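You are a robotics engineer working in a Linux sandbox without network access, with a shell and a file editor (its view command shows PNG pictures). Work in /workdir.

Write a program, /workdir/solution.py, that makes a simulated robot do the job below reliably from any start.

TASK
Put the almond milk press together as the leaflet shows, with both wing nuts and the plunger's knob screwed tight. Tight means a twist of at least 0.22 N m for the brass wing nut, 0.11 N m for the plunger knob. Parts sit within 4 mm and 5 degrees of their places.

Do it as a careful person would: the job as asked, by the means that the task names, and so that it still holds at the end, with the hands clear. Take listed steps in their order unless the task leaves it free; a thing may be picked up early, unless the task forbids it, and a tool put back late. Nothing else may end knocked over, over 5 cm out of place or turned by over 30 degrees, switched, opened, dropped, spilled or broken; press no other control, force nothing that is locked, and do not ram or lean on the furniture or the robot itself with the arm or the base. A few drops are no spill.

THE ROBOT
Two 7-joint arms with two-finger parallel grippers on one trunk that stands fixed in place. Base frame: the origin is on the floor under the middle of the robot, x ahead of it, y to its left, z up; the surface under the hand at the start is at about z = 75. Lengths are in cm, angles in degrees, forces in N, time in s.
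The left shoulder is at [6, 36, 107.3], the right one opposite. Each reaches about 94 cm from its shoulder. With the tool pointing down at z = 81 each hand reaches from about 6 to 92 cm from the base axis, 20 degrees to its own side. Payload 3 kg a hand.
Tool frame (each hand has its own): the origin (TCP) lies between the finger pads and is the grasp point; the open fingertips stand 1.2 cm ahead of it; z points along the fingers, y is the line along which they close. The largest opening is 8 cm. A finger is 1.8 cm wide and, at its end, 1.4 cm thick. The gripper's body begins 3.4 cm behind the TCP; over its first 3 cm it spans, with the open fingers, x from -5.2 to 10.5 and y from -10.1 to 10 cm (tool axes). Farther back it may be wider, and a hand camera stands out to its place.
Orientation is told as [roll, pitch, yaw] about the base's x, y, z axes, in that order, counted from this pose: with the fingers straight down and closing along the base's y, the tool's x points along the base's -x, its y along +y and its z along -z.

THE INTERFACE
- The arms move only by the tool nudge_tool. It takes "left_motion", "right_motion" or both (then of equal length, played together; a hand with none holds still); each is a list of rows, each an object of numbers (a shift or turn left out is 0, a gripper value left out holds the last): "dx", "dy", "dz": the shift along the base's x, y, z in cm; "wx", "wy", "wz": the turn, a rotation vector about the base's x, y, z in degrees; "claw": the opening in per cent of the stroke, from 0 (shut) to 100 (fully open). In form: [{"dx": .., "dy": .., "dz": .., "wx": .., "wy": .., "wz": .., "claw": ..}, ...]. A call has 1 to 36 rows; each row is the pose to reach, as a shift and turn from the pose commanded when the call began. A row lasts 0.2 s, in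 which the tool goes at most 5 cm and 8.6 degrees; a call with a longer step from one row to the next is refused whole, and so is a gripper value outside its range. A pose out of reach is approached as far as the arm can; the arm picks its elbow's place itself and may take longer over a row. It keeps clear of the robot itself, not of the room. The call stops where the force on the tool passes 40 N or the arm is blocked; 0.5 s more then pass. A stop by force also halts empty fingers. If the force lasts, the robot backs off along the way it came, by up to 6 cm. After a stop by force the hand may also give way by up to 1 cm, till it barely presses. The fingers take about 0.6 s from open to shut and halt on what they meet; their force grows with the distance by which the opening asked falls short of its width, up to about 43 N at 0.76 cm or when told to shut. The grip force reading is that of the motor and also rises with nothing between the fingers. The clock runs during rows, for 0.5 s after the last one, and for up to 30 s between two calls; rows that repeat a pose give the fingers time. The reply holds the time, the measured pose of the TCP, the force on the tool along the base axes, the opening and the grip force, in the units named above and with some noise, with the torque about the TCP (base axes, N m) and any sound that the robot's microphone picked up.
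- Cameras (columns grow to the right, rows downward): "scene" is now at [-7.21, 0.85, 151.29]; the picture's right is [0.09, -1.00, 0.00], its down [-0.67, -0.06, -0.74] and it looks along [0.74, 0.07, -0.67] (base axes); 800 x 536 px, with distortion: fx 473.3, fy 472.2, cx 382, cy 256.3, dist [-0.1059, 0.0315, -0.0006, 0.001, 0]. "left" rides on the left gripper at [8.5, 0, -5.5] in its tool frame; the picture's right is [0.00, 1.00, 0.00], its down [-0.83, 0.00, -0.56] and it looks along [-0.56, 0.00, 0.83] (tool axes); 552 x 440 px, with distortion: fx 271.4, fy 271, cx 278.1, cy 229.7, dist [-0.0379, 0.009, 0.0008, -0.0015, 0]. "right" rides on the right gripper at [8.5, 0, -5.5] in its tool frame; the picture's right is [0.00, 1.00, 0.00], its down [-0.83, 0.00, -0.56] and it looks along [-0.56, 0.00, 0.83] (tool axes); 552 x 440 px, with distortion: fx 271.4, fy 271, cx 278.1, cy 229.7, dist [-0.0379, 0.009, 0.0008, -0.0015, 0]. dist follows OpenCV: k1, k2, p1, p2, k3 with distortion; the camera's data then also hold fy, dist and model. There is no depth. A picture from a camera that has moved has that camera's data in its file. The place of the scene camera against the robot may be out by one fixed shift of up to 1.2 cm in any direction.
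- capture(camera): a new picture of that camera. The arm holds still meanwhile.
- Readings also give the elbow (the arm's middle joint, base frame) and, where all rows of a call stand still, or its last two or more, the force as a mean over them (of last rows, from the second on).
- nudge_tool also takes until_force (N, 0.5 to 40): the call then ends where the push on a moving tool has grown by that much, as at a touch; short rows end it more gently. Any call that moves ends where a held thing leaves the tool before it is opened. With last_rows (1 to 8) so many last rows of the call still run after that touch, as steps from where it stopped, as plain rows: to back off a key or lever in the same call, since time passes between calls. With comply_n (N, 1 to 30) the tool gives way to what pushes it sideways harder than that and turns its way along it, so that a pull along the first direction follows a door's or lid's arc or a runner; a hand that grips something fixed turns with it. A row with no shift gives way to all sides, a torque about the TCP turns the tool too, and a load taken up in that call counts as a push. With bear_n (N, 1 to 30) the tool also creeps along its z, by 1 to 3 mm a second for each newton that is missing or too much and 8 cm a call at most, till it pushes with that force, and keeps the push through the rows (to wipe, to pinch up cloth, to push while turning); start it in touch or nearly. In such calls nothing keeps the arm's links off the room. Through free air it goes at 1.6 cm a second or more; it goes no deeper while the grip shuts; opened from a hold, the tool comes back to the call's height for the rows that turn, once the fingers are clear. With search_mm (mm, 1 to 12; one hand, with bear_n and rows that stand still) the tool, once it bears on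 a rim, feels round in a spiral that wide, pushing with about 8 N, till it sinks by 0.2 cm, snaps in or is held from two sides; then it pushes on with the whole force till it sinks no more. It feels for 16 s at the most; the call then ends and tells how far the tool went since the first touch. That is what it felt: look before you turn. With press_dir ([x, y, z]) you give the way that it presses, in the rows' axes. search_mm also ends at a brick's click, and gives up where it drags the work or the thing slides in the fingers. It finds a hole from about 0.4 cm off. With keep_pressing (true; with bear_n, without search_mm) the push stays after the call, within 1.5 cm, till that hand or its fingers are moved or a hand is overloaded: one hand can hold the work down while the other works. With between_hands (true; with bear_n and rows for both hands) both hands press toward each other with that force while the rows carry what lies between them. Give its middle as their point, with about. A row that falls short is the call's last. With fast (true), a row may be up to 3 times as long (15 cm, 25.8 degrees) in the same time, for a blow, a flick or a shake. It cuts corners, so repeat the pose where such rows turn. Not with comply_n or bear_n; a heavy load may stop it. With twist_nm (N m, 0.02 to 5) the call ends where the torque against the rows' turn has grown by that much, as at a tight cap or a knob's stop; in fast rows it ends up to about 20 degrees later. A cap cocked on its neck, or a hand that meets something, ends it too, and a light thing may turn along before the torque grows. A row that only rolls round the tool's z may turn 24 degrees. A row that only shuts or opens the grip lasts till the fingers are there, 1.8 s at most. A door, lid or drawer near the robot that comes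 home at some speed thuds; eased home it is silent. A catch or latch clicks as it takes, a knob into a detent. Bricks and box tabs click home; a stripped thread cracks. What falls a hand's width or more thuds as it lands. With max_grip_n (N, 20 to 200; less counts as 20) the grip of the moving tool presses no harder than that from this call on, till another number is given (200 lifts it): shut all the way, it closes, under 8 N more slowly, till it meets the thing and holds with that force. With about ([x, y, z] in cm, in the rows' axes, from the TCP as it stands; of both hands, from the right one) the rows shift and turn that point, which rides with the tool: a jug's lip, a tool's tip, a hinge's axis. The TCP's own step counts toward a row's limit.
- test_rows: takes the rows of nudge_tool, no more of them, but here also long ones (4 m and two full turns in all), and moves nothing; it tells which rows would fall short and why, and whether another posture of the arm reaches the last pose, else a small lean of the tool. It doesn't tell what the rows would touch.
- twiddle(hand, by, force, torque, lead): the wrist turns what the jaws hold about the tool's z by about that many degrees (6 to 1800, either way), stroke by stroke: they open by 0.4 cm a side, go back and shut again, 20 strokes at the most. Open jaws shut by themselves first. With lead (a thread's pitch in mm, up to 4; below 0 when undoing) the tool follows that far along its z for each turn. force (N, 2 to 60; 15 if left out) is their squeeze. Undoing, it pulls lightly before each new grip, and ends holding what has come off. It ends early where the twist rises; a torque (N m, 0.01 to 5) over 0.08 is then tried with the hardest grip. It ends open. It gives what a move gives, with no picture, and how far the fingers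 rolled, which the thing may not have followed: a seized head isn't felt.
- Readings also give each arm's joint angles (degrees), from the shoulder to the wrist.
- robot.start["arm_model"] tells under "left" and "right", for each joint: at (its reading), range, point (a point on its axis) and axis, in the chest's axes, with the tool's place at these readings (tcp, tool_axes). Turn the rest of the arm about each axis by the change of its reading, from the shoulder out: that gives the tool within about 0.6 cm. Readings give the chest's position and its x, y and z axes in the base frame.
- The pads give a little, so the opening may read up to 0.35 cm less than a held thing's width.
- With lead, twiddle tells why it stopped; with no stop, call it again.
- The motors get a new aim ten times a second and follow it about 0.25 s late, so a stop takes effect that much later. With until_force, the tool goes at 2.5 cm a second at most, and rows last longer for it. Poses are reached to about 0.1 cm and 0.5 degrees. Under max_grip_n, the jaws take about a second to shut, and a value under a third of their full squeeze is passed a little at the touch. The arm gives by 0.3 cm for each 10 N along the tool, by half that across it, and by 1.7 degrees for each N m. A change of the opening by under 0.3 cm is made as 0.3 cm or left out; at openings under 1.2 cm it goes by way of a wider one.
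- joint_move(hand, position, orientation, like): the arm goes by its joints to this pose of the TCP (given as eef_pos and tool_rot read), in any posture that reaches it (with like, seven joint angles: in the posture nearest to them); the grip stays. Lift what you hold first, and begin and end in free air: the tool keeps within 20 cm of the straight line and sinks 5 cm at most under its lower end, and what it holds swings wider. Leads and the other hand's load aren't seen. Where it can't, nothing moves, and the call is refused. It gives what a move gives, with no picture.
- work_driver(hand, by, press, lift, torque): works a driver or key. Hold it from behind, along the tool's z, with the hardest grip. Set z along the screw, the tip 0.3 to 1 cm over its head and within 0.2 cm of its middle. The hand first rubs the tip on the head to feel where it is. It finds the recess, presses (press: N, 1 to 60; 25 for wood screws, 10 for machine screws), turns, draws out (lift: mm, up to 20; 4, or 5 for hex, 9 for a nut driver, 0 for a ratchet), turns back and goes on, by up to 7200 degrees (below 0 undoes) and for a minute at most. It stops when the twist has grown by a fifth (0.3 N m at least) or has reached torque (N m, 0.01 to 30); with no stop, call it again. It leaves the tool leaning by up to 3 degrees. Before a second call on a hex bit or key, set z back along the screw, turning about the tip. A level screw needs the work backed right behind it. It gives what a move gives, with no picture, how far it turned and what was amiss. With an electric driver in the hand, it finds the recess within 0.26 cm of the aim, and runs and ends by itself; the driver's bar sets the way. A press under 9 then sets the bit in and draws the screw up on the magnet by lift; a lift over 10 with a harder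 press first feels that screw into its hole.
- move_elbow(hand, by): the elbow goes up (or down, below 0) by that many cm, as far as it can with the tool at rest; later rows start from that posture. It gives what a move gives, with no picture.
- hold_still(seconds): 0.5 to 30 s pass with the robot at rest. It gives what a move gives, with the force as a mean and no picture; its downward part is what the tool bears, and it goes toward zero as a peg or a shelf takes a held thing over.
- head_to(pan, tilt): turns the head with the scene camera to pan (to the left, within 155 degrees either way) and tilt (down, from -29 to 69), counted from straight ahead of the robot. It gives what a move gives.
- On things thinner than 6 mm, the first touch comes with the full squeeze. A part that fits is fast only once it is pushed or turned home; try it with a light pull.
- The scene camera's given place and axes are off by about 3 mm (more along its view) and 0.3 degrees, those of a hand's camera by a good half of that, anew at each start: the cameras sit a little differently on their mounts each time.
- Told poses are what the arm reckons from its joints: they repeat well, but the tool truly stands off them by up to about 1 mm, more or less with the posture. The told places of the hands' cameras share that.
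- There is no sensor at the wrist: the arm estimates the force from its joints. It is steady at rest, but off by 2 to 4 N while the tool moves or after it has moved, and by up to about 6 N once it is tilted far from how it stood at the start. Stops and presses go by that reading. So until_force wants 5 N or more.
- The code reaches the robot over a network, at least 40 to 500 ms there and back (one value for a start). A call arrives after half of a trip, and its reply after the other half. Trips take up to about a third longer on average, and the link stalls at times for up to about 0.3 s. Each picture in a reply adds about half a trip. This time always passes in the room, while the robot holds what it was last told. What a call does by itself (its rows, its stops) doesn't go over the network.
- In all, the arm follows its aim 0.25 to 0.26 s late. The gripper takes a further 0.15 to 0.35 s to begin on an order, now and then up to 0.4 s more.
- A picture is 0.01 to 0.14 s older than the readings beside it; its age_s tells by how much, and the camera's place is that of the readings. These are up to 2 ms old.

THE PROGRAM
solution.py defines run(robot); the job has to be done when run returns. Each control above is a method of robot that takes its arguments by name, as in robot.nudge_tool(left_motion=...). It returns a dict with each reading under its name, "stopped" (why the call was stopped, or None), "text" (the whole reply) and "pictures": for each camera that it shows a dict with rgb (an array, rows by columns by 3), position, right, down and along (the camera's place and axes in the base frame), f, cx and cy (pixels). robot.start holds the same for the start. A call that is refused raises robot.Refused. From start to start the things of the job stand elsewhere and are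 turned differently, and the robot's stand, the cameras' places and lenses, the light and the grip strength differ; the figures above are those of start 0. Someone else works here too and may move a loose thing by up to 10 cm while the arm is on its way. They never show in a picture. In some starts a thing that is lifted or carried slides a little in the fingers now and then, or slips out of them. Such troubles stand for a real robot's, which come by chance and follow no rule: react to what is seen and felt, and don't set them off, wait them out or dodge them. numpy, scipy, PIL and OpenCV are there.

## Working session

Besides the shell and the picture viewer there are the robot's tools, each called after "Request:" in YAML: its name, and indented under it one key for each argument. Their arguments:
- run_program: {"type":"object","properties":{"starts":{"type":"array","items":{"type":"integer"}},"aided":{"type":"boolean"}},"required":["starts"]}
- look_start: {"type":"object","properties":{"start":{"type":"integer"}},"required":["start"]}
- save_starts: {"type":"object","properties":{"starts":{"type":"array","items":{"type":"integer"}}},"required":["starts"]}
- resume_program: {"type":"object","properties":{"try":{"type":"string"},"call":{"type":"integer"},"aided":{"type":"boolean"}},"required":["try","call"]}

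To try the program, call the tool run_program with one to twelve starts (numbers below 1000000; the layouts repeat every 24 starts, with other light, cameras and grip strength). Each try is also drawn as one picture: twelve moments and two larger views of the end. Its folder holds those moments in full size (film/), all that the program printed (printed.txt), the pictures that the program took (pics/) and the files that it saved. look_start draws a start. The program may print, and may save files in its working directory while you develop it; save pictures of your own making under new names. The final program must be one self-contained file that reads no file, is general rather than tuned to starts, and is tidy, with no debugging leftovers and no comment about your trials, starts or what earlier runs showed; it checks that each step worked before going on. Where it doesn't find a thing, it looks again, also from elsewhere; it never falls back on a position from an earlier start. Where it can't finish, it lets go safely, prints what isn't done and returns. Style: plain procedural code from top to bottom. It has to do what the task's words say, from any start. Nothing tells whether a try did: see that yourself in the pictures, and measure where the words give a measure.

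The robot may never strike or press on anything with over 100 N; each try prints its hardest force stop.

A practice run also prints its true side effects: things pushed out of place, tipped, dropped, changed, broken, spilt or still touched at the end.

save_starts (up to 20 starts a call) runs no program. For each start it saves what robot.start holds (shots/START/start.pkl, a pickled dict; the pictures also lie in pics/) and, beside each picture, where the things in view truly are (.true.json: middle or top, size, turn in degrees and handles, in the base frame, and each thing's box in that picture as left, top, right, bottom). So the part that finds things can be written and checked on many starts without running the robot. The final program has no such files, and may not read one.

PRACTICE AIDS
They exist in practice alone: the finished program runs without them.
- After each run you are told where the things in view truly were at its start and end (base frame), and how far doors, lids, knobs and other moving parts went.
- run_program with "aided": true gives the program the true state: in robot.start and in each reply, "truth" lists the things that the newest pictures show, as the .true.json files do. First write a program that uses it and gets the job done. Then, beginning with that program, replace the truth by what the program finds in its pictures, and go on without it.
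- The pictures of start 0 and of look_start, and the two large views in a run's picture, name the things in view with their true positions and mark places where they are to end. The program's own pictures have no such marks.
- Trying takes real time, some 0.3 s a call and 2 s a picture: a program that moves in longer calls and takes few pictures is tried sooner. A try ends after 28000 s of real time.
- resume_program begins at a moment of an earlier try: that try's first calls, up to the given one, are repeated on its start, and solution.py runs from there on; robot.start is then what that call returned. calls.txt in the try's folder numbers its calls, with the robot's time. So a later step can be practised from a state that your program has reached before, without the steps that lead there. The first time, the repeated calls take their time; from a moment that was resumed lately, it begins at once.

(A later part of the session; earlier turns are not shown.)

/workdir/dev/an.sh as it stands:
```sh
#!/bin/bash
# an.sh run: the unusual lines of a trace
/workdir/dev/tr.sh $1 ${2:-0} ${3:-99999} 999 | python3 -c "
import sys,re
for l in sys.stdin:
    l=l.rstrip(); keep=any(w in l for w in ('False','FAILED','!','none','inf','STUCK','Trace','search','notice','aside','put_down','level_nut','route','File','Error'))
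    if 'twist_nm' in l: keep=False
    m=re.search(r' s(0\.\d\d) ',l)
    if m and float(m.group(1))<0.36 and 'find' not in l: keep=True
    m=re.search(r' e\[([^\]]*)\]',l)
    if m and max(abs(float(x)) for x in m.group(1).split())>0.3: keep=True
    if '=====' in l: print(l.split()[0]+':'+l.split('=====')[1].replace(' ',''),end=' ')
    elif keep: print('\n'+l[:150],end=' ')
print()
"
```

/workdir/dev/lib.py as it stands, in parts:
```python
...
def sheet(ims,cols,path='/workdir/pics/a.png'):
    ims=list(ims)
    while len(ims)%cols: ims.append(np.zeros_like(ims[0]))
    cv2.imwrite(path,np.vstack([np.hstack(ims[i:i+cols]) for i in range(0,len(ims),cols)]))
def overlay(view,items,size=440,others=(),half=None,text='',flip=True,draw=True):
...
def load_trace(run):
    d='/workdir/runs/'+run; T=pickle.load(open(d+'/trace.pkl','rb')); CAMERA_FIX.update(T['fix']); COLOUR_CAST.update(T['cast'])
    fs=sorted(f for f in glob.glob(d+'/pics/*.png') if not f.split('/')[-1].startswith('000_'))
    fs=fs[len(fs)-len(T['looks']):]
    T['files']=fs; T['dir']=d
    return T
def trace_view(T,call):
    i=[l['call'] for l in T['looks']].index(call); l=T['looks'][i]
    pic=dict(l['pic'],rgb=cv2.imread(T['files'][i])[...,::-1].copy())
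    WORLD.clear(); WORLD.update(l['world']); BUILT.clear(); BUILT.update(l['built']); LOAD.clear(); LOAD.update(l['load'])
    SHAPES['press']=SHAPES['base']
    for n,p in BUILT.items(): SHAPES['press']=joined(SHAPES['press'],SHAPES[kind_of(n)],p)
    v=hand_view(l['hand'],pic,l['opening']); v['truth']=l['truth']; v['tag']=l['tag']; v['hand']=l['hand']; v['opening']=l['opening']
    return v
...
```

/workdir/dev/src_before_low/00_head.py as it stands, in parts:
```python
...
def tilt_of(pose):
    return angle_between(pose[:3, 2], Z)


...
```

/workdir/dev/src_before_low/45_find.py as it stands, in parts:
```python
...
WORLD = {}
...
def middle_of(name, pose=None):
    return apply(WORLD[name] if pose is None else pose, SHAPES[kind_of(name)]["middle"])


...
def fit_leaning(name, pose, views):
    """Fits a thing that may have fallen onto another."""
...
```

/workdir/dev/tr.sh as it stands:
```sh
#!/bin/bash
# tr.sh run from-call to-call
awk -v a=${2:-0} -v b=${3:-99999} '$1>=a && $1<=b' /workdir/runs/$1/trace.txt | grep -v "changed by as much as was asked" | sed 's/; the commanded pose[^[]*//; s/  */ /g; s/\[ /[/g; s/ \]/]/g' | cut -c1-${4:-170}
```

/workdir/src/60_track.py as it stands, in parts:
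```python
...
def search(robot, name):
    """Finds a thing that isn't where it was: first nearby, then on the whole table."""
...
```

Request:
run_program:
  starts: [40,41,48,49,50,51,52,53,54,55,57,67]
  aided: true

```text
start 40: the program ran to its end; ended at 1040 s after 627 calls; force stops 0; side effects: none; picture: runs/035_start40/film.png
truly, at the start (base frame, cm): press base middle [75.3, -14.2, 84.0], turned -87.0 degrees; milk bowl middle [86.8, 5.8, 78.2], turned 82.0 degrees; white sieve stand middle [59.7, 3.7, 77.0], turned 19.0 degrees; sieve disc middle [64.0, -34.4, 76.8], turned -8.0 degrees; perforated cylinder middle [87.6, -32.3, 79.4], turned -90.0 degrees; plunger middle [71.1, -54.8, 84.4], turned -100.0 degrees; walnut crossbar middle [65.7, 30.8, 75.8], turned -1.0 degrees; black spacer sleeve middle [76.8, 18.0, 82.4], turned -90.0 degrees; black spacer sleeve middle [73.5, -46.3, 82.4], turned -84.0 degrees; plunger knob middle [57.2, -45.3, 76.8], turned -163.0 degrees; brass wing nut middle [60.0, -4.6, 75.8], turned -6.0 degrees; brass wing nut middle [82.5, -56.8, 76.8], turned 106.0 degrees; drying board middle [73.8, 14.5, 76.5], turned -90.0 degrees; drying board middle [73.9, -45.7, 76.5], turned -84.0 degrees
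truly, at the end (base frame, cm): press base middle [75.4, -14.2, 84.0], turned -88.0 degrees; milk bowl middle [75.4, -14.1, 79.4], turned 47.0 degrees; white sieve stand middle [75.4, -14.1, 78.6], turned -47.0 degrees; perforated cylinder middle [75.4, -14.2, 82.7], turned -24.0 degrees; plunger middle [75.4, -14.1, 87.4], turned 34.0 degrees; walnut crossbar middle [75.3, -14.3, 90.8], turned -88.0 degrees; black spacer sleeve middle [75.1, -6.3, 83.6], turned -19.0 degrees; black spacer sleeve middle [75.7, -21.9, 83.6], turned 72.0 degrees; plunger knob middle [75.4, -14.1, 96.4], turned 84.0 degrees; brass wing nut middle [75.1, -6.4, 92.6], turned 13.0 degrees; brass wing nut middle [75.7, -21.9, 92.6], turned 158.0 degrees
The press is put together.

start 41: the program ran to its end; ended at 1377 s after 788 calls; force stops 1, the hardest at 40 N; side effects: none; picture: runs/035_start41/film.png
truly, at the start (base frame, cm): press base middle [65.6, -4.4, 84.0], turned -98.0 degrees; milk bowl middle [69.8, 17.6, 78.2], turned -92.0 degrees; white sieve stand middle [49.4, 6.2, 76.0], turned -38.0 degrees; sieve disc middle [58.7, -43.6, 76.8], turned -174.0 degrees; perforated cylinder middle [77.3, -25.4, 79.7], turned -43.0 degrees; plunger middle [73.0, -53.7, 83.8], turned 124.0 degrees; walnut crossbar middle [63.6, 35.6, 76.8], turned -2.0 degrees; black spacer sleeve middle [66.3, 28.0, 82.4], turned -92.0 degrees; black spacer sleeve middle [64.8, -36.2, 82.4], turned -89.0 degrees; plunger knob middle [48.7, -15.2, 76.8], turned 4.0 degrees; brass wing nut middle [72.1, 27.6, 76.8], turned 42.0 degrees; brass wing nut middle [66.9, -31.6, 76.8], turned 111.0 degrees; drying board middle [63.2, 24.6, 76.5], turned -92.0 degrees;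 drying board middle [65.3, -35.7, 76.5], turned -89.0 degrees; lid middle [93.5, 22.5, 84.9], turned -75.0 degrees; carob jar middle [93.5, 22.5, 80.1], turned -75.0 degrees
truly, at the end (base frame, cm): press base middle [66.2, -4.8, 84.0], turned -106.0 degrees; milk bowl middle [66.2, -4.9, 79.4], turned -140.0 degrees; white sieve stand middle [66.3, -5.0, 78.6], turned -76.0 degrees; sieve disc middle [66.3, -5.0, 79.6], turned -138.0 degrees; perforated cylinder middle [66.3, -4.9, 82.7], turned 29.0 degrees; plunger middle [66.4, -4.9, 87.4], turned -100.0 degrees; walnut crossbar middle [66.2, -4.9, 90.8], turned -106.0 degrees; black spacer sleeve middle [68.3, 2.6, 83.6], turned 85.0 degrees; black spacer sleeve middle [64.1, -12.3, 83.6], turned 39.0 degrees; plunger knob middle [66.4, -4.9, 96.4], turned -110.0 degrees; brass wing nut middle [68.3, 2.7, 92.6], turned 125.0 degrees; brass wing nut middle [64.0, -12.4, 92.6], turned -12.0 degrees; drying board middle [65.3, -35.7, 76.5], turned -89.0 degrees
The press is put together.

start 48: the program ran to its end; ended at 1096 s after 642 calls; force stops 1, the hardest at 40 N; side effects: none; picture: runs/035_start48/film.png
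truly, at the start (base frame, cm): press base middle [75.0, 5.0, 84.0], turned -90.0 degrees; milk bowl middle [80.6, 27.7, 78.2], turned -90.0 degrees; white sieve stand middle [66.0, 27.3, 77.0], turned 0.0 degrees; sieve disc middle [66.0, -44.5, 75.8], turned 88.0 degrees; perforated cylinder middle [87.5, -21.1, 79.7], turned 116.0 degrees; plunger middle [60.3, -11.0, 83.9], turned 165.0 degrees; walnut crossbar middle [67.0, 52.5, 76.4], turned 158.0 degrees; black spacer sleeve middle [76.8, 38.0, 82.4], turned -90.0 degrees; black spacer sleeve middle [74.4, -26.1, 82.4], turned -86.0 degrees; plunger knob middle [61.5, -33.4, 77.8], turned -41.0 degrees; brass wing nut middle [81.7, 49.3, 75.9], turned 78.0 degrees; brass wing nut middle [84.9, 1.0, 75.8], turned 142.0 degrees; drying board middle [74.8, -25.6, 76.5], turned -86.0 degrees; drying board middle [73.8, 34.5, 76.5], turned -90.0 degrees
truly, at the end (base frame, cm): press base middle [74.5, 4.6, 84.0], turned -94.0 degrees; milk bowl middle [74.5, 4.5, 79.4], turned -127.0 degrees; white sieve stand middle [74.6, 4.5, 78.6], turned -53.0 degrees; sieve disc middle [74.5, 4.6, 79.6], turned 76.0 degrees; perforated cylinder middle [74.7, 4.5, 82.7], turned 113.0 degrees; plunger middle [74.7, 4.5, 87.4], turned -147.0 degrees; walnut crossbar middle [74.6, 4.5, 90.8], turned 86.0 degrees; black spacer sleeve middle [75.1, 12.3, 83.6], turned 117.0 degrees; black spacer sleeve middle [74.0, -3.2, 83.6], turned 156.0 degrees; plunger knob middle [74.7, 4.5, 96.4], turned 38.0 degrees; brass wing nut middle [75.1, 12.3, 92.6], turned -24.0 degrees; brass wing nut middle [74.0, -3.2, 92.6], turned 110.0 degrees
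The press is put together.

start 49: the program ran to its end; ended at 1368 s after 721 calls; force stops 0; side effects: none; picture: runs/035_start49/film.png
truly, at the start (base frame, cm): press base middle [70.0, -5.0, 84.0], turned -90.0 degrees; milk bowl middle [81.2, 13.4, 78.2], turned 6.0 degrees; white sieve stand middle [61.0, 17.3, 77.0], turned 0.0 degrees; sieve disc middle [82.5, -39.3, 76.8], turned -175.0 degrees; perforated cylinder middle [56.1, -9.1, 78.7], turned -121.0 degrees; plunger middle [76.6, -28.2, 84.4], turned 93.0 degrees; walnut crossbar middle [68.8, 35.5, 76.8], turned 0.0 degrees; black spacer sleeve middle [71.8, 28.0, 82.4], turned -90.0 degrees; black spacer sleeve middle [68.3, -35.0, 82.4], turned -90.0 degrees; plunger knob middle [63.6, -53.5, 76.8], turned 55.0 degrees; brass wing nut middle [56.2, 8.0, 75.8], turned 81.0 degrees; brass wing nut middle [66.7, -18.9, 75.7], turned -156.0 degrees; drying board middle [68.8, -34.5, 76.5], turned -90.0 degrees
truly, at the end (base frame, cm): press base middle [70.2, -3.9, 84.0], turned -90.0 degrees; milk bowl middle [70.3, -3.8, 79.4], turned -10.0 degrees; white sieve stand middle [70.2, -3.8, 78.6], turned -48.0 degrees; perforated cylinder middle [70.2, -3.9, 82.7], turned 157.0 degrees; plunger middle [70.3, -3.9, 87.4], turned -140.0 degrees; walnut crossbar middle [70.2, -3.9, 90.8], turned -90.0 degrees; black spacer sleeve middle [70.2, 3.9, 83.6], turned -162.0 degrees; black spacer sleeve middle [70.2, -11.7, 83.6], turned 47.0 degrees; plunger knob middle [70.3, -3.9, 96.4], turned -49.0 degrees; brass wing nut middle [70.2, 3.9, 92.6], turned 96.0 degrees; brass wing nut middle [70.2, -11.7, 92.6], turned 170.0 degrees
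The press is put together.

start 50: the program ran to its end; ended at 1125 s after 604 calls; force stops 0; side effects: none; picture: runs/035_start50/film.png
truly, at the start (base frame, cm): press base middle [69.2, 0.7, 84.0], turned -90.0 degrees; milk bowl middle [75.6, 22.7, 78.2], turned -90.0 degrees; white sieve stand middle [61.0, 22.3, 77.0], turned 0.0 degrees; sieve disc middle [58.3, -16.3, 76.8], turned -88.0 degrees; perforated cylinder middle [76.9, -16.2, 79.7], turned -73.0 degrees; plunger middle [87.3, -33.8, 83.8], turned 12.0 degrees; walnut crossbar middle [68.8, 40.5, 76.8], turned 0.0 degrees; black spacer sleeve middle [71.8, 33.0, 82.4], turned -90.0 degrees; black spacer sleeve middle [68.3, -30.0, 82.4], turned -90.0 degrees; plunger knob middle [52.1, -30.4, 76.8], turned -94.0 degrees; brass wing nut middle [76.8, 33.6, 76.8], turned -54.0 degrees; brass wing nut middle [60.4, -48.0, 75.8], turned 100.0 degrees; drying board middle [68.8, -29.5, 76.5], turned -90.0 degrees; drying board middle [68.8, 29.5, 76.5], turned -90.0 degrees
truly, at the end (base frame, cm): press base middle [69.2, 0.7, 84.0], turned -91.0 degrees; milk bowl middle [69.1, 0.6, 79.4], turned -170.0 degrees; white sieve stand middle [69.1, 0.7, 78.6], turned -142.0 degrees; sieve disc middle [69.2, 0.7, 79.6], turned -158.0 degrees; perforated cylinder middle [69.2, 0.7, 82.7], turned -7.0 degrees; plunger middle [69.3, 0.6, 87.4], turned -15.0 degrees; walnut crossbar middle [69.2, 0.7, 90.8], turned -91.0 degrees; black spacer sleeve middle [69.3, 8.6, 83.6], turned -156.0 degrees; black spacer sleeve middle [69.0, -7.1, 83.6], turned -129.0 degrees; plunger knob middle [69.3, 0.6, 96.4], turned 108.0 degrees; brass wing nut middle [69.3, 8.5, 92.6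], turned -39.0 degrees; brass wing nut middle [69.1, -7.1, 92.6], turned 170.0 degrees
The press is put together.

start 51: the program ran to its end; ended at 1294 s after 656 calls; force stops 0; side effects: none; picture: runs/035_start51/film.png
truly, at the start (base frame, cm): press base middle [63.8, -4.3, 84.0], turned -87.0 degrees; milk bowl middle [69.8, 17.2, 78.2], turned -90.0 degrees; white sieve stand middle [55.2, 16.7, 77.0], turned 0.0 degrees; sieve disc middle [71.1, -29.3, 76.8], turned 147.0 degrees; perforated cylinder middle [72.0, -50.8, 79.2], turned 106.0 degrees; plunger middle [55.0, -28.8, 84.4], turned -104.0 degrees; walnut crossbar middle [58.9, 43.1, 75.8], turned -168.0 degrees; black spacer sleeve middle [65.9, 27.4, 82.4], turned -90.0 degrees; black spacer sleeve middle [64.3, -34.8, 82.4], turned -82.0 degrees; plunger knob middle [63.0, -43.4, 77.8], turned -68.0 degrees; brass wing nut middle [59.2, 8.7, 75.9], turned 14.0 degrees; brass wing nut middle [79.1, -40.0, 76.8], turned -109.0 degrees; drying board middle [64.7, -34.3, 76.5], turned -82.0 degrees; drying board middle [62.9, 23.9, 76.5], turned -90.0 degrees
truly, at the end (base frame, cm): press base middle [63.6, -4.5, 84.0], turned -88.0 degrees; milk bowl middle [63.5, -4.5, 79.4], turned 166.0 degrees; white sieve stand middle [63.5, -4.5, 78.6], turned 43.0 degrees; sieve disc middle [63.5, -4.4, 79.6], turned -149.0 degrees; perforated cylinder middle [63.6, -4.5, 82.7], turned -90.0 degrees; plunger middle [63.6, -4.5, 87.4], turned 153.0 degrees; walnut crossbar middle [63.5, -4.5, 90.8], turned 92.0 degrees; black spacer sleeve middle [63.3, 3.4, 83.6], turned -121.0 degrees; black spacer sleeve middle [63.9, -12.3, 83.6], turned -170.0 degrees;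 plunger knob middle [63.6, -4.5, 96.4], turned -123.0 degrees; brass wing nut middle [63.3, 3.3, 92.6], turned 22.0 degrees; brass wing nut middle [63.8, -12.3, 92.6], turned 116.0 degrees; drying board middle [64.7, -34.3, 76.5], turned -82.0 degrees
The press is put together.

start 52: the program ran to its end; ended at 1317 s after 699 calls; force stops 0; side effects: none; picture: runs/035_start52/film.png
truly, at the start (base frame, cm): press base middle [70.5, -0.1, 84.0], turned -64.0 degrees; milk bowl middle [75.6, 22.7, 78.2], turned -90.0 degrees; white sieve stand middle [61.0, 22.3, 77.0], turned 0.0 degrees; sieve disc middle [56.3, -23.2, 76.8], turned 51.0 degrees; perforated cylinder middle [86.9, -37.4, 79.2], turned -94.0 degrees; plunger middle [76.8, -47.6, 83.8], turned 0.0 degrees; walnut crossbar middle [68.8, 40.5, 76.8], turned 0.0 degrees; black spacer sleeve middle [71.8, 33.0, 82.4], turned -90.0 degrees; black spacer sleeve middle [68.3, -30.0, 82.4], turned -90.0 degrees; plunger knob middle [64.6, -47.8, 76.8], turned 109.0 degrees; brass wing nut middle [51.7, 19.5, 75.8], turned 117.0 degrees; brass wing nut middle [77.6, -26.4, 76.8], turned 65.0 degrees; drying board middle [68.8, -29.5, 76.5], turned -90.0 degrees; drying board middle [68.8, 29.5, 76.5], turned -90.0 degrees
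truly, at the end (base frame, cm): press base middle [70.5, 0.0, 84.0], turned -64.0 degrees; milk bowl middle [70.6, 0.1, 79.4], turned -95.0 degrees; white sieve stand middle [70.6, 0.1, 78.6], turned -26.0 degrees; perforated cylinder middle [70.6, 0.1, 82.7], turned -18.0 degrees; plunger middle [70.5, 0.1, 87.4], turned -147.0 degrees; walnut crossbar middle [70.5, -0.1, 90.8], turned -65.0 degrees; black spacer sleeve middle [67.2, 7.0, 83.6], turned -172.0 degrees; black spacer sleeve middle [73.9, -7.1, 83.6], turned -70.0 degrees; plunger knob middle [70.5, 0.1, 96.4], turned 3.0 degrees; brass wing nut middle [67.2, 7.0, 92.6], turned -101.0 degrees; brass wing nut middle [73.9, -7.1, 92.6], turned 167.0 degrees
The press is put together.

start 53: the program ran to its end; ended at 832 s after 465 calls; force stops 0; side effects: none; picture: runs/035_start53/film.png
truly, at the start (base frame, cm): press base middle [63.4, -5.6, 84.0], turned -94.0 degrees; milk bowl middle [75.4, 12.9, 78.2], turned -95.0 degrees; white sieve stand middle [60.7, 11.8, 77.0], turned 95.0 degrees; sieve disc middle [72.2, -49.7, 76.6], turned -35.0 degrees; perforated cylinder middle [78.0, -18.2, 79.2], turned 74.0 degrees; plunger middle [78.2, -34.9, 84.4], turned 112.0 degrees; walnut crossbar middle [71.5, 40.1, 76.5], turned -172.0 degrees; black spacer sleeve middle [66.8, 28.0, 82.4], turned -90.0 degrees; black spacer sleeve middle [63.3, -35.0, 82.4], turned -90.0 degrees; plunger knob middle [52.3, -45.4, 77.8], turned -78.0 degrees; brass wing nut middle [48.5, 13.6, 76.2], turned 31.0 degrees; brass wing nut middle [59.4, -41.8, 76.8], turned -147.0 degrees; drying board middle [63.8, 24.5, 76.5], turned -90.0 degrees; drying board middle [63.8, -34.5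, 76.5], turned -90.0 degrees
truly, at the end (base frame, cm): press base middle [63.3, -5.8, 84.0], turned -95.0 degrees; milk bowl middle [63.3, -5.9, 79.4], turned -98.0 degrees; white sieve stand middle [63.2, -5.8, 78.6], turned 129.0 degrees; perforated cylinder middle [63.1, -5.8, 82.7], turned 99.0 degrees; plunger middle [63.1, -5.8, 87.4], turned 51.0 degrees; walnut crossbar middle [63.2, -5.8, 90.8], turned 84.0 degrees; black spacer sleeve middle [64.1, 1.9, 83.6], turned -107.0 degrees; black spacer sleeve middle [62.5, -13.6, 83.6], turned -115.0 degrees; plunger knob middle [52.3, -45.4, 77.8], turned -78.0 degrees; brass wing nut middle [48.5, 13.6, 76.2], turned 31.0 degrees; brass wing nut middle [62.6, -13.6, 92.6], turned -177.0 degrees; drying board middle [63.8, -34.5, 76.5], turned -90.0 degrees
Stopped: found no way to take the nut 2. Not done: nut 2, knob.

start 54: the program ran to its end; ended at 1105 s after 638 calls; force stops 0; side effects: none; picture: runs/035_start54/film.png
truly, at the start (base frame, cm): press base middle [70.0, 0.0, 84.0], turned -90.0 degrees; milk bowl middle [75.6, 22.7, 78.2], turned -90.0 degrees; white sieve stand middle [55.4, 4.1, 76.0], turned 122.0 degrees; sieve disc middle [56.1, -39.3, 76.8], turned 148.0 degrees; perforated cylinder middle [82.2, -10.7, 78.7], turned -5.0 degrees; plunger middle [79.4, -34.0, 84.4], turned -44.0 degrees; walnut crossbar middle [68.8, 40.5, 76.8], turned 0.0 degrees; black spacer sleeve middle [71.8, 33.0, 82.4], turned -90.0 degrees; black spacer sleeve middle [68.3, -30.0, 82.4], turned -90.0 degrees; plunger knob middle [68.5, -39.7, 77.8], turned 23.0 degrees; brass wing nut middle [52.8, 38.8, 75.7], turned -58.0 degrees; brass wing nut middle [51.3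, -22.9, 75.8], turned -74.0 degrees; drying board middle [68.8, 29.5, 76.5], turned -90.0 degrees; drying board middle [68.8, -29.5, 76.5], turned -90.0 degrees
truly, at the end (base frame, cm): press base middle [63.3, 2.7, 84.0], turned -144.0 degrees; milk bowl middle [63.4, 2.8, 79.4], turned 175.0 degrees; white sieve stand middle [63.5, 2.7, 78.6], turned -9.0 degrees; sieve disc middle [63.6, 2.8, 79.6], turned -91.0 degrees; perforated cylinder middle [63.5, 2.7, 82.7], turned -25.0 degrees; plunger middle [63.4, 2.7, 87.4], turned -133.0 degrees; walnut crossbar middle [63.4, 2.7, 90.8], turned -144.0 degrees; black spacer sleeve middle [69.7, 7.4, 83.6], turned -174.0 degrees; black spacer sleeve middle [57.1, -1.9, 83.6], turned 4.0 degrees; plunger knob middle [63.4, 2.7, 96.4], turned -152.0 degrees; brass wing nut middle [69.6, 7.4, 92.6], turned -114.0 degrees; brass wing nut middle [57.0, -1.9, 92.6], turned 121.0 degrees
The press is put together.

start 55: the program ran to its end; ended at 1040 s after 621 calls; force stops 0; side effects: none; picture: runs/035_start55/film.png
truly, at the start (base frame, cm): press base middle [75.0, -15.0, 84.0], turned -90.0 degrees; milk bowl middle [85.6, 2.4, 78.2], turned 91.0 degrees; white sieve stand middle [66.0, 7.3, 77.0], turned 0.0 degrees; sieve disc middle [61.1, -12.1, 75.8], turned -125.0 degrees; perforated cylinder middle [88.1, -37.8, 79.7], turned 165.0 degrees; plunger middle [62.5, -46.6, 84.4], turned -104.0 degrees; walnut crossbar middle [67.4, 33.0, 75.8], turned 0.0 degrees; black spacer sleeve middle [76.8, 18.0, 82.4], turned -90.0 degrees; black spacer sleeve middle [73.3, -45.0, 82.4], turned -90.0 degrees; plunger knob middle [70.9, -38.1, 77.8], turned 102.0 degrees; brass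 wing nut middle [61.9, 27.8, 76.8], turned -154.0 degrees; brass wing nut middle [91.1, -46.4, 75.8], turned 48.0 degrees; drying board middle [73.8, 14.5, 76.5], turned -90.0 degrees
truly, at the end (base frame, cm): press base middle [74.9, -15.1, 84.0], turned -90.0 degrees; milk bowl middle [74.9, -15.0, 79.4], turned 79.0 degrees; white sieve stand middle [75.0, -15.0, 78.6], turned 42.0 degrees; perforated cylinder middle [75.0, -15.1, 82.7], turned -160.0 degrees; plunger middle [75.0, -15.1, 87.4], turned 9.0 degrees; walnut crossbar middle [74.9, -15.1, 90.8], turned -90.0 degrees; black spacer sleeve middle [75.0, -7.3, 83.6], turned -145.0 degrees; black spacer sleeve middle [75.0, -22.9, 83.6], turned 58.0 degrees; plunger knob middle [75.0, -15.1, 96.4], turned 90.0 degrees; brass wing nut middle [74.9, -7.3, 92.6], turned -22.0 degrees; brass wing nut middle [74.9, -22.9, 92.6], turned 163.0 degrees
The press is put together.

start 57: the program ran to its end; ended at 1027 s after 621 calls; force stops 0; side effects: none; picture: runs/035_start57/film.png
truly, at the start (base frame, cm): press base middle [68.4, 5.3, 84.0], turned -89.0 degrees; milk bowl middle [75.6, 27.7, 78.2], turned -90.0 degrees; white sieve stand middle [55.8, 23.2, 77.0], turned 147.0 degrees; sieve disc middle [55.9, -24.0, 76.8], turned 61.0 degrees; perforated cylinder middle [76.5, -14.3, 79.7], turned -101.0 degrees; plunger middle [81.7, -29.3, 84.4], turned 18.0 degrees; walnut crossbar middle [67.5, 53.6, 75.8], turned -5.0 degrees; black spacer sleeve middle [71.8, 38.0, 82.4], turned -90.0 degrees; black spacer sleeve middle [68.5, -24.5, 82.4], turned -89.0 degrees; plunger knob middle [70.5, -40.3, 76.8], turned -97.0 degrees; brass wing nut middle [79.8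, 43.6, 76.8], turned 134.0 degrees; brass wing nut middle [68.8, -35.3, 76.8], turned 151.0 degrees; drying board middle [69.0, -24.0, 76.5], turned -89.0 degrees; drying board middle [68.8, 34.5, 76.5], turned -90.0 degrees
truly, at the end (base frame, cm): press base middle [68.4, 5.3, 84.0], turned -89.0 degrees; milk bowl middle [68.4, 5.2, 79.4], turned -108.0 degrees; white sieve stand middle [68.5, 5.3, 78.6], turned 42.0 degrees; perforated cylinder middle [68.5, 5.3, 82.7], turned -46.0 degrees; plunger middle [68.5, 5.3, 87.4], turned -163.0 degrees; walnut crossbar middle [68.4, 5.3, 90.8], turned -89.0 degrees; black spacer sleeve middle [68.3, 13.1, 83.6], turned -58.0 degrees; black spacer sleeve middle [68.6, -2.5, 83.6], turned 58.0 degrees; plunger knob middle [68.5, 5.3, 96.4], turned 176.0 degrees; brass wing nut middle [68.4, 13.1, 92.6], turned -38.0 degrees; brass wing nut middle [68.5, -2.5, 92.6], turned 171.0 degrees
The press is put together.

start 67: the program ran to its end; ended at 1159 s after 661 calls; force stops 0; side effects: none; picture: runs/035_start67/film.png
truly, at the start (base frame, cm): press base middle [65.0, -10.0, 84.0], turned -90.0 degrees; milk bowl middle [76.3, 15.3, 78.2], turned -167.0 degrees; white sieve stand middle [61.6, 6.4, 77.0], turned 88.0 degrees; sieve disc middle [49.8, -6.5, 75.8], turned -20.0 degrees; perforated cylinder middle [51.1, -22.2, 79.2], turned -93.0 degrees; plunger middle [72.4, -43.5, 84.4], turned -179.0 degrees; walnut crossbar middle [58.8, 38.8, 75.8], turned -14.0 degrees; black spacer sleeve middle [66.8, 23.0, 82.4], turned -90.0 degrees; black spacer sleeve middle [63.8, -40.4, 82.4], turned -89.0 degrees; plunger knob middle [80.1, -41.6, 76.8], turned -166.0 degrees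; brass wing nut middle [53.2, 4.1, 75.8], turned 79.0 degrees; brass wing nut middle [67.5, -36.7, 76.8], turned -170.0 degrees; drying board middle [63.8, 19.5, 76.5], turned -90.0 degrees; lid middle [93.5, 17.5, 84.9], turned -75.0 degrees; drying board middle [64.3, -39.9, 76.5], turned -89.0 degrees; carob jar middle [93.5, 17.5, 80.1], turned -75.0 degrees
truly, at the end (base frame, cm): press base middle [65.1, -8.5, 84.0], turned -87.0 degrees; milk bowl middle [65.1, -8.5, 79.4], turned 121.0 degrees; white sieve stand middle [65.0, -8.5, 78.6], turned 44.0 degrees; sieve disc middle [65.1, -8.6, 79.6], turned -38.0 degrees; perforated cylinder middle [65.1, -8.5, 82.7], turned -152.0 degrees; plunger middle [65.2, -8.6, 87.4], turned 8.0 degrees; walnut crossbar middle [65.1, -8.5, 90.8], turned -87.0 degrees; black spacer sleeve middle [64.6, -0.8, 83.6], turned 94.0 degrees; black spacer sleeve middle [65.6, -16.3, 83.6], turned -30.0 degrees; plunger knob middle [65.2, -8.6, 96.4], turned 15.0 degrees; brass wing nut middle [64.6, -0.8, 92.6], turned -51.0 degrees; brass wing nut middle [65.6, -16.3, 92.6], turned 175.0 degrees; drying board middle [64.3, -39.9, 76.5], turned -89.0 degrees
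The press is put together.
```

```bash
cd /workdir; for s in 53 54 41 48; do echo "## $s"; dev/an.sh 035_start$s; done
```

```text
## 53
12:bowl 37:stand 60:disc 86:cylinder 108:plunger 129:sleeve1 153:sleeve2 179:crossbar 206:nut1 337:nut2 
 337 554.8 best_pick nut 2 cost inf - goals 1 
 341 576.1 locate False s0.30 nut 2@[48.4 13.7 75.8] t88 e[-0.06 0.08 -0.37] T64 
 350 593.7 search -> None 
 350 593.7 best_pick nut 2 cost inf - goals 1 
 356 609.4 locate False s0.27 nut 2@[48.5 13.5 75.8] t74 e[0.02 -0.13 -0.38] T64 
 365 627.1 search -> None 
 371 640.3 locate False s0.29 nut 2@[48.4 13.5 76.1] t70 e[-0.12 -0.13 -0.07] T64 
 380 658.5 search -> None 
 386 671.6 locate False s0.34 nut 2@[48.4 13.5 76.2] t71 e[-0.06 -0.11 -0.02] T64 
 395 690.7 search -> None 
 401 703.6 locate False s0.33 nut 2@[48.4 13.5 76.1] t70 e[-0.14 -0.14 -0.06] T64 
 410 722.7 search -> None 
 410 722.7 best_pick nut 2 cost inf - goals 1 
 416 738.5 locate False s0.28 nut 2@[48.5 13.5 75.8] t75 e[0.04 -0.08 -0.37] T64 
 425 756.2 search -> None 
 431 769.4 locate False s0.31 nut 2@[48.4 13.5 76.2] t68 e[-0.15 -0.12 -0.03] T64 
 456 805.3 search -> None 
 462 822.6 locate True s0.31 nut 2@[48.5 13.6 76.1] t64 e[0.03 0.02 -0.07] T64 
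## 54
12:bowl 
 18 52.3 locate False s0.05 bowl@[75.3 22.6 78.2] t0 e[4.94 -2.63 0.] T0 
 24 61.6 search -> None 47:stand 73:disc 97:cylinder 120:plunger 144:sleeve1 170:sleeve2 197:crossbar 
 221 372.4 ! left {'bear_n': 10, 'search_mm': 3, 'press_dir': [0, 0, -1]} stopped in row 3 (left hand): it sank and bears again, or is held from two s 225:nut1 
 225 376.7 best_pick nut 1 cost inf - goals 1 
 229 392.2 best_pick nut 1 cost inf - goals 1 
 236 404.7 measure_load False s0.22 w1.07 nut 1@[52.5 38.6 79.6] t121 e[0.24 -0.09 -0.24] T90 grip [0.06 -0.41 1.46 0.75 -0.41 0.52] 
 236 404.7 best_goal final False left [59.9 20.6 79.4] slant 31 span 46 swing 72 bend 23 roll -97 
 242 429.4 set_aside -> None 
 246 438.3 locate True s0.26 nut 1@[61.8 19.8 76.7] t90 e[-0.15 -0.07 -0.05] T90 
 252 449.2 level_nut -> None 
 254 451.5 locate True s0.27 nut 1@[61.7 19.7 76.7] t90 e[-0.11 -0.21 -0.14] T90 
 379 650.8 pull_nut_tight -> False 
 388 661.2 pull_nut_tight -> False 
 401 675.4 notice_changes ['press'] 404:nut2 527:knob 
## 41
12:bowl 36:stand 
 41 91.0 notice_changes ['sleeve 1'] 
 52 105.0 measure_load True s0.30 w0.71 stand@[49.8 6.2 80.1] t0 e[0.26 0.01 0.07] T0 grip [-0. -0.08 0.47 0. -0. -1.] 
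 57 112.7 locate_press True s0.36 press@[65.9 -4.4 84.1] t0 e[0.31 0. 0.06] T0 yaw 81.1 
 64 122.2 locate_press True s0.38 press@[65.9 -4.4 84.1] t0 e[0.31 -0.03 0.06] T0 yaw 81.2 64:disc 
 80 150.8 measure_load True s0.73 w1.26 disc@[65.7 -4.6 81.2] t0 e[0.03 -0.32 0.02] T1 grip [0.01 -0.08 1.48 0.02 0. -1.] 87:cylinder 
 98 176.4 measure_load True s0.30 w0.38 cylinder@[77.2 -25.4 83.6] t1 e[0.11 0.1 -0.13] T0 grip [0.47 3.87 3.37 -0.2 0.02 -0.98] 
 103 185.6 measure_load True s0.33 w0.38 cylinder@[65.7 -4.5 84.] t1 e[-0.27 0.21 -0.17] T1 grip [0.32 4.06 3.49 -0.21 0. -0.98] 
 109 202.2 ! right {'bear_n': 10, 'search_mm': 3, 'press_dir': [0, 0, -1]} stopped in row 3 (right hand): it sank and bears again, or is held from two 
 113 206.9 check_seated False s0.23 cylinder@[65.8 -4.5 82.7] t1 e[-0.07 0.03 -0.02] T0 off [0.17 0.02 0.] 
 128 231.9 locate_press True s0.35 press@[65.9 -4.5 84.1] t0 e[0.29 -0.11 0.06] T0 yaw 81.2 
 131 234.7 locate_press True s0.36 press@[65.9 -4.5 84.1] t0 e[0.33 -0.06 0.06] T0 yaw 80.0 
 138 242.3 locate_press True s0.42 press@[65.9 -4.4 84.1] t0 e[0.35 -0.03 0.06] T0 yaw 79.9 138:plunger 164:sleeve1 
 179 317.7 ! left {} stopped in row 13 (left hand): the held thing left the tool['heard: thud'] F [-2.0, 0.7, 1.4] z 104.18 
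 179 317.7 cross_over FAILED at left [66.7 16.8 104.1] slant 0 span 57 swing -0 bend 62 roll -42 for left [67.1 3.1 108.6] slant 0 span 64 swing 0 ben 
 179 317.7 hover -> False 
 185 324.9 search -> None 
 199 347.9 locate_press True s0.62 press@[65.9 -4.5 84.1] t0 e[0.34 -0.07 0.06] T0 yaw 80.0 
 202 351.1 locate_press True s0.75 press@[65.9 -4.5 84.1] t0 e[0.33 -0.08 0.06] T0 yaw 79.8 
 208 368.8 ! left {'bear_n': 10, 'search_mm': 3, 'press_dir': [0, 0, -1]} [] F [-0.1, 1.0, -1.4] z 97.0 
 212 374.2 locate_press True s0.64 press@[65.9 -4.5 84.1] t0 e[0.32 -0.08 0.06] T0 yaw 79.7 212:sleeve2 
 228 404.9 locate_press True s0.52 press@[66. -4.4 84.1] t0 e[0.42 -0.05 0.06] T0 yaw 81.2 
 231 407.9 measure_load True s0.80 w1.69 sleeve 2@[64.8 -12.1 100.8] t0 e[0.34 -0.11 0.08] T0 grip [-0.02 -0.06 5.81 0.01 -0. -1.] 
 231 407.9 locate_press True s0.51 press@[66. -4.4 84.1] t0 e[0.43 -0.04 0.06] T0 yaw 81.3 
 239 422.3 locate_press True s0.46 press@[66. -4.4 84.1] t0 e[0.42 -0.02 0.06] T0 yaw 81.8 239:crossbar 
 255 453.4 locate_press True s0.63 press@[65.9 -4.4 84.1] t0 e[0.32 0.02 0.06] T0 yaw 80.1 
 266 471.3 ! left {'bear_n': 10, 'search_mm': 3, 'press_dir': [0, 0, -1]} stopped in row 3 (left hand): it sank and bears again, or is held from two s 
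 270 475.5 locate_press True s0.38 press@[65.9 -4.4 84.1] t0 e[0.31 -0.02 0.06] T0 yaw 79.8 270:nut1 
 270 475.5 best_pick nut 1 cost inf - goals 1 
 274 494.7 locate False s0.30 nut 1@[72.1 27.5 76.8] t91 e[-0.96 5.15 -0.04] T90 
 296 522.8 search -> None 
 296 522.8 best_pick nut 1 cost inf - goals 1 
 302 542.7 best_pick nut 1 cost inf - goals 1 
 309 558.5 best_goal final False left [63.5 16.8 78.9] slant 5 span 54 swing -7 bend 37 roll 41 
 314 571.8 set_aside -> None 
 328 597.1 ! left {} stopped in row 5 (left hand): the held thing left the tool['heard: thud'] F [-1.2, -0.9, -0.6] z 91.29 
 328 597.1 cross_over FAILED at left [63.7 16.5 91.3] slant 19 span 57 swing -16 bend 64 roll -138 for left [67.6 3.8 97.3] slant 72 span 64 swing -68 
 328 597.1 hover -> False 
 335 607.8 search -> None 
 343 625.4 ! left {'until_force': 6} stopped in row 11 (left hand): the force on the tool passed its limit at 40 N (the readings are from after the st 
 358 652.1 ! left {'bear_n': 10, 'search_mm': 3, 'press_dir': [0, 0, -1]} stopped in row 3 (left hand): it sank and bears again, or is held from two s 472:nut2 
 472 823.6 best_pick nut 2 cost inf - goals 1 
 478 850.5 best_pick nut 2 cost inf - goals 1 
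 484 864.8 best_goal final False right [65.3 -28.4 78.8] slant 0 span 52 swing -1 bend 30 roll 65 
 486 871.5 ! right {} stopped in row 14 (right hand): the held thing left the tool[] F [1.6, 0.7, -0.8] z 81.42 
 486 871.5 cross_over FAILED at right [65.3 -28.4 81.4] slant 0 span 51 swing -1 bend 33 roll 66 for right [65.3 -28.4 80.3] slant 0 span 51 swing -1  
 486 871.5 set_aside -> None 
 488 874.5 ! right {} stopped in row 1 (right hand): the held thing left the tool[] F [1.9, 2.5, -2.0] z 84.43 
 488 874.5 cross_over FAILED at right [65.3 -28.4 84.4] slant 0 span 51 swing -1 bend 36 roll 65 for right [59. -37. 108.] slant 0 span 49 swing 0 ben 
 507 897.8 search -> None 
 530 951.5 ! right {'bear_n': 10, 'search_mm': 3, 'press_dir': [0, 0, -1]} [] F [7.6, 0.4, 4.1] z 94.11 675:knob 
## 48

 12 9.7 best_pick nut 1 cost inf - goals 0 
 19 53.7 best_pick nut 1 cost inf - goals 0 
 26 66.4 measure_load True s0.36 w1.08 nut 1@[85.1 1.8 80.4] t90 e[0.33 0.12 0.82] T91 grip [0.27 -0.79 0.56 0.44 -0.87 0.23] 
 26 66.4 best_goal none 
 26 66.4 route spare -0.0 
 31 80.5 put_down -> None 
 38 92.9 search -> None 38:bowl 
 51 114.1 notice_changes ['press'] 
 51 114.1 hover -> False 61:stand 82:disc 108:cylinder 131:plunger 157:sleeve1 
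 158 281.0 ! joints nudge_tool left [-120.3 39.3 129.7 137.8 -32.9 69.7 -16.6] [3.41, 52.99, 135.11] 
 162 290.3 ! joints joint_move left [-0.9 10.7 1. 90.1 -0.2 79.4 0.3] [20.0, 36.1, 136.81] 188:sleeve2 215:crossbar 240:nut1 360:nut2 
 360 603.9 best_pick nut 2 cost inf - goals 1 
 366 625.1 best_pick nut 2 cost inf - goals 1 
 368 630.5 best_pick nut 2 cost inf - goals 1 
 374 641.4 best_goal final False left [74.4 26.2 79.4] slant 6 span 63 swing -2 bend 52 roll 52 
 379 654.5 set_aside -> None 
 386 670.4 ! left {'until_force': 6} stopped in row 12 (left hand): the force on the tool passed its limit at 40 N (the readings are from after the st 
 387 671.4 level_nut -> None 
 389 673.6 notice_changes ['nut 2'] 524:knob 
 551 927.0 ! joints nudge_tool right [123.4 44.1 -146. 147.2 23.9 73.3 -37.8] [0.4, -19.2, 134.8] 
 554 934.1 ! joints joint_move right [2.4 10.6 -2.6 90.3 0.3 79. 0.] [19.9, -35.79, 136.9] 
```

```bash
cd /workdir; dev/tr.sh 035_start54 268 404 130 | grep -v set_jaws | awk '{$2="";print}' | cut -c1-110 | tail -75
```

```text
271  feel_down of 1.60 short 0.38 F[0.0, -0.2, 1.5] stop
271  insert -> True
274  locate_press True s0.65 press@[69.9 -0.1 84.1] t0 e[-0.1 -0.15 0.06] T0 yaw 89.8
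274  check_seated True s0.63 nut 1@[69.9 7.7 93.4] t0 e[-0.1 -0.19 -0.02] T0 off [-0.05 0.04 -0.]
278  locate_press True s0.60 press@[69.9 0.2 84.1] t0 e[-0.07 0.06 0.06] T0 yaw 90.1
278  measure_on_press True s0.65 nut 1@[69.9 7.9 93.4] t2 e[-0.1 0.03 0.] T0 z 92.37
288  roll -155 Mz 0.02 g 0.8 w 2.10 Fz -1.1 z 93.94
290  roll -205 Mz 0.16 g 0.7 w 2.12 Fz 0.1 z 93.86
292  roll -205 Mz 0.23 g 0.1 w 2.10 Fz 0.7 z 93.75
294  roll -205 Mz 0.14 g 0.7 w 2.12 Fz 0.1 z 93.75
296  roll -206 Mz 0.05 g 0.0 w 2.10 Fz 0.7 z 93.67
298  roll -205 Mz 0.04 g 0.9 w 2.12 Fz 2.4 z 93.60
300  roll -206 Mz 0.19 g 0.6 w 2.10 Fz -0.8 z 93.54
302  roll -205 Mz 0.11 g 1.1 w 2.10 Fz 1.0 z 93.48
304  roll -205 Mz -0.09 g 0.8 w 2.10 Fz -0.6 z 93.44
320  roll -10 Mz 0.17 g 0.8 w 2.12 Fz 0.0 z 93.34
336  roll -9 Mz 0.12 g 0.4 w 2.14 Fz -1.2 z 93.44
352  roll -9 Mz 0.08 g 0.7 w 2.14 Fz -0.8 z 93.38
361  ! left {'twist_nm': 0.45} stopped in row 2 (left hand): the torque grew by the amount asked[] F [-1.3, 0.
361  roll -14 STOP Mz 0.51 g 15.6 w 2.14 Fz 0.0 z 93.41
362  roll -2 Mz 0.04 g 0.1 w 2.08 Fz -0.4 z 93.40
363  roll -2 Mz -0.11 g 0.0 w 2.08 Fz 0.3 z 93.40
364  roll -2 Mz -0.04 g 0.2 w 2.08 Fz -0.2 z 93.40
365  roll -2 Mz 0.14 g 4.0 w 1.81 Fz -0.3 z 93.40
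366  roll -2 Mz 0.04 g 0.0 w 2.14 Fz 0.1 z 93.40
367  roll -2 Mz 0.22 g 0.0 w 2.14 Fz -0.3 z 93.39
368  roll -2 Mz 0.63 g 23.6 w 1.72 Fz -0.5 z 93.39
369  roll -2 Mz 0.08 g 0.0 w 2.06 Fz 0.3 z 93.40
370  roll -2 Mz 0.03 g 1.4 w 2.10 Fz 0.2 z 93.39
371  roll -2 Mz 0.35 g 18.3 w 1.62 Fz -2.2 z 93.38
372  roll -2 Mz 0.07 g 0.1 w 2.08 Fz 0.1 z 93.38
373  roll -2 Mz 0.06 g 0.1 w 2.08 Fz -0.4 z 93.41
374  roll -2 Mz -0.02 g 0.1 w 2.08 Fz -0.3 z 93.43
375  roll -2 Mz 0.08 g 1.7 w 2.12 Fz 0.0 z 93.45
376  roll -2 Mz 0.00 g 0.0 w 2.12 Fz 0.4 z 93.47
377  roll -2 Mz 0.01 g 0.0 w 2.12 Fz -0.1 z 93.45
378  roll -2 Mz -0.18 g 0.0 w 2.12 Fz -0.1 z 93.43
379  roll -2 Mz -0.11 g 0.7 w 2.12 Fz 0.3 z 93.45
379  pull_nut_tight -> False
380  ! left {'twist_nm': 0.45} stopped in row 2 (left hand): the torque grew by the amount asked[] F [-0.3, 0.
380  roll -14 STOP Mz 0.03 g 6.4 w 2.08 Fz 0.6 z 93.45
381  roll -2 Mz 0.01 g 0.0 w 2.10 Fz -0.6 z 93.45
382  roll -2 Mz 0.08 g 0.1 w 2.10 Fz -0.7 z 93.45
383  roll -2 Mz 0.07 g 0.6 w 2.10 Fz -0.7 z 93.46
384  roll -2 Mz 0.12 g 0.1 w 2.10 Fz -1.2 z 93.46
385  roll -2 Mz 0.13 g 0.1 w 2.12 Fz -0.3 z 93.44
386  roll -2 Mz 0.19 g 0.0 w 2.12 Fz 0.7 z 93.48
387  roll -2 Mz 0.21 g 0.0 w 2.12 Fz -0.2 z 93.47
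388  roll -2 Mz 0.14 g 0.0 w 2.12 Fz -0.4 z 93.48
388  pull_nut_tight -> False
389  ! left {'twist_nm': 0.45} stopped in row 2 (left hand): the torque grew by the amount asked[] F [-4.3, -4
389  roll -14 STOP Mz 0.25 g 23.2 w 1.78 Fz 1.8 z 93.49
390  roll -2 Mz 0.16 g 0.4 w 2.08 Fz 0.1 z 93.51
391  roll -2 Mz 0.16 g 0.1 w 2.08 Fz 0.1 z 93.52
392  roll -2 Mz -0.03 g 1.6 w 2.12 Fz -0.5 z 93.53
393  roll -2 Mz 0.36 g 33.2 w 2.02 Fz -1.2 z 93.53
394  roll -2 Mz 0.91 g 34.4 w 2.06 Fz -2.6 z 93.52
395  roll -2 Mz 0.67 g 36.1 w 2.08 Fz -2.6 z 93.53
395  pull_nut_tight -> True
401  find press s0.55 [63.3 2.7 85.4] t0
401  notice_changes ['press']
401  locate_press True s0.55 press@[63.3 2.7 84.1] t0 e[-0.01 -0.07 0.06] T0 yaw 35.9
403  locate_press True s0.55 press@[63.2 2.8 84.1] t0 e[-0.07 -0.01 0.06] T0 yaw 35.9
404  roll -70 Mz 0.04 g 0.1 w 4.98 Fz -1.2 z 97.91
404  measure_on_press True s0.73 nut 1@[69.5 7.3 92.6] t1 e[-0.1 -0.06 -0.03] T0 z 91.54
404  screw_on -> True
404  ===== nut 2
404  best_pick nut 2 cost 4.0 left [50.8 -23.2 76.3] slant 2 span 66 swing 2 bend 47 roll 71 goals 1
```

```bash
cd /workdir; python3 - <<'E'
import glob,re
for f in sorted(glob.glob('runs/03[45]_*/trace.txt')):
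    out=[];on=False
    for l in open(f):
        if '===== nut' in l: on=True; out.append('|')
        if '===== knob' in l: on=False
        m=re.search(r'roll (-\d+) (STOP)? ?Mz (\S+) g (\S+) w (\S+)',l)
        if on and m and float(m.group(4))>5: out.append('%s%.0f/%.0f%s'%('S' if m.group(2) else '',float(m.group(4)),100*float(m.group(3)),'w' if float(m.group(5))<2 else ''))
        if on and 'pull_nut_tight' in l: out.append(l.split()[-1][0])
    print(f[9:17].replace('start',''),' '.join(out))
E
```

```text
32/ | 19/3w F 6/37 7/48 7/46 7/52 8/66 T | 7/43 8/40 8/48 9/42 T
36/ 
37/ | 5/2w 12/17w 12/31w 12/37w 12/40w T | S15/53 22/52w 24/48w 26/44w T
38/ | 7/15w 9/27w 9/39w 9/69w 10/60w T | 8/18w 14/30 13/38 13/52 13/70 T
39/ | 5/20w 8/26w 8/26w 10/31w 10/60w 10/67w T | S11/37 10/70 11/58 11/66 T
42/ | 7/31w 8/31w 13/36w 12/52w 12/62w T | 8/40w 8/41w 7/49w 8/63w 8/46w 8/46w 8/41w 9/49w T
44/ | 10/30w 10/39w 10/41w 10/46w 11/40w 10/46w 11/54w T | 8/-2w 9/9w 9/20w 9/44w 9/36w T
47/ | 9/35w 9/46w 9/50w 11/56 11/51 T | S14/49 S18/54w 19/87w 18/82w T
40/ | 8/5w 8/30w 7/37w 8/42w T | 8/2w 7/14w 8/20w 8/27w 8/33w 8/26 8/37 9/42 T
41/ | 8/13 8/19 8/37 9/34 T | 7/30w 8/16w 10/8w 10/35 11/40 11/55 T
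48/ | 9/17w 9/37w 9/43w 9/57w T | 11/36 10/48 11/57 10/61 T
49/ | 16/30w 11/38w 12/59w 12/69w T | 15/8w F S10/31 10/55 10/53 11/52 T
50/ | 10/39w 10/57w 10/64w 10/65w 11/65w 11/64w 13/73w T | 9/7w 8/19w 9/20w 9/20w 9/27w 10/30w 10/40w 10/33w T
51/ | 6/36w 14/50w 14/63w 14/56w T | 10/34 10/52w 10/65 11/67 T
52/ | 10/12w 9/30w 10/39w 11/42w 11/47w T | 12/22 12/36 12/55 12/49 T
53/ | 7/9w 9/25 8/32 9/44 9/37 T |
54/ | S16/51 24/63w 18/35w F S6/3 F S23/25w 33/36 34/91 36/67 T | 8/3w 7/34w 8/33w 9/48w T
55/ | 6/39w 6/36w 7/61w 7/56w 8/65 T | 8/24w 7/40w 7/33w 7/43w 8/51w 8/50w 9/57w 9/64w T
57/ | 11/19w 11/43w 11/57w 11/56w T | 13/34 12/45 13/59 13/59 T
67/ | 7/11w 7/32w 8/32 9/45 9/48 10/49 T | 11/32 12/36 12/46 T
```

```bash
cd /workdir; cat > dev/t15.py <<'E'
exec(open('/workdir/dev/lib.py').read())
T=load_trace('035_start53'); ims=[]
print([(l['call'],l['tag']) for l in T['looks'] if 337<l['call']<372])
for c in [l['call'] for l in T['looks'] if 337<l['call']<372 and l['tag']=='get_ready'][:5]+[462]:
    v=trace_view(T,c)
    trace_view(T,462); P=WORLD['nut 2']
    p,s=fit_leaning('nut 2',P,[v])
    ims.append(overlay(v,[('nut',p)],330,text='%d s%.2f t%.0f z%.2f'%(c,s,tilt_of(p),middle_of('nut',p)[2])))
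sheet(ims,3)
E
python3 dev/t15.py
```

```text
[(339, 'get_ready'), (341, 'get_ready'), (347, 'look_from_above'), (350, 'look_from_above'), (354, 'get_ready'), (356, 'get_ready'), (362, 'look_from_above'), (365, 'look_from_above'), (369, 'get_ready'), (371, 'get_ready')]
```

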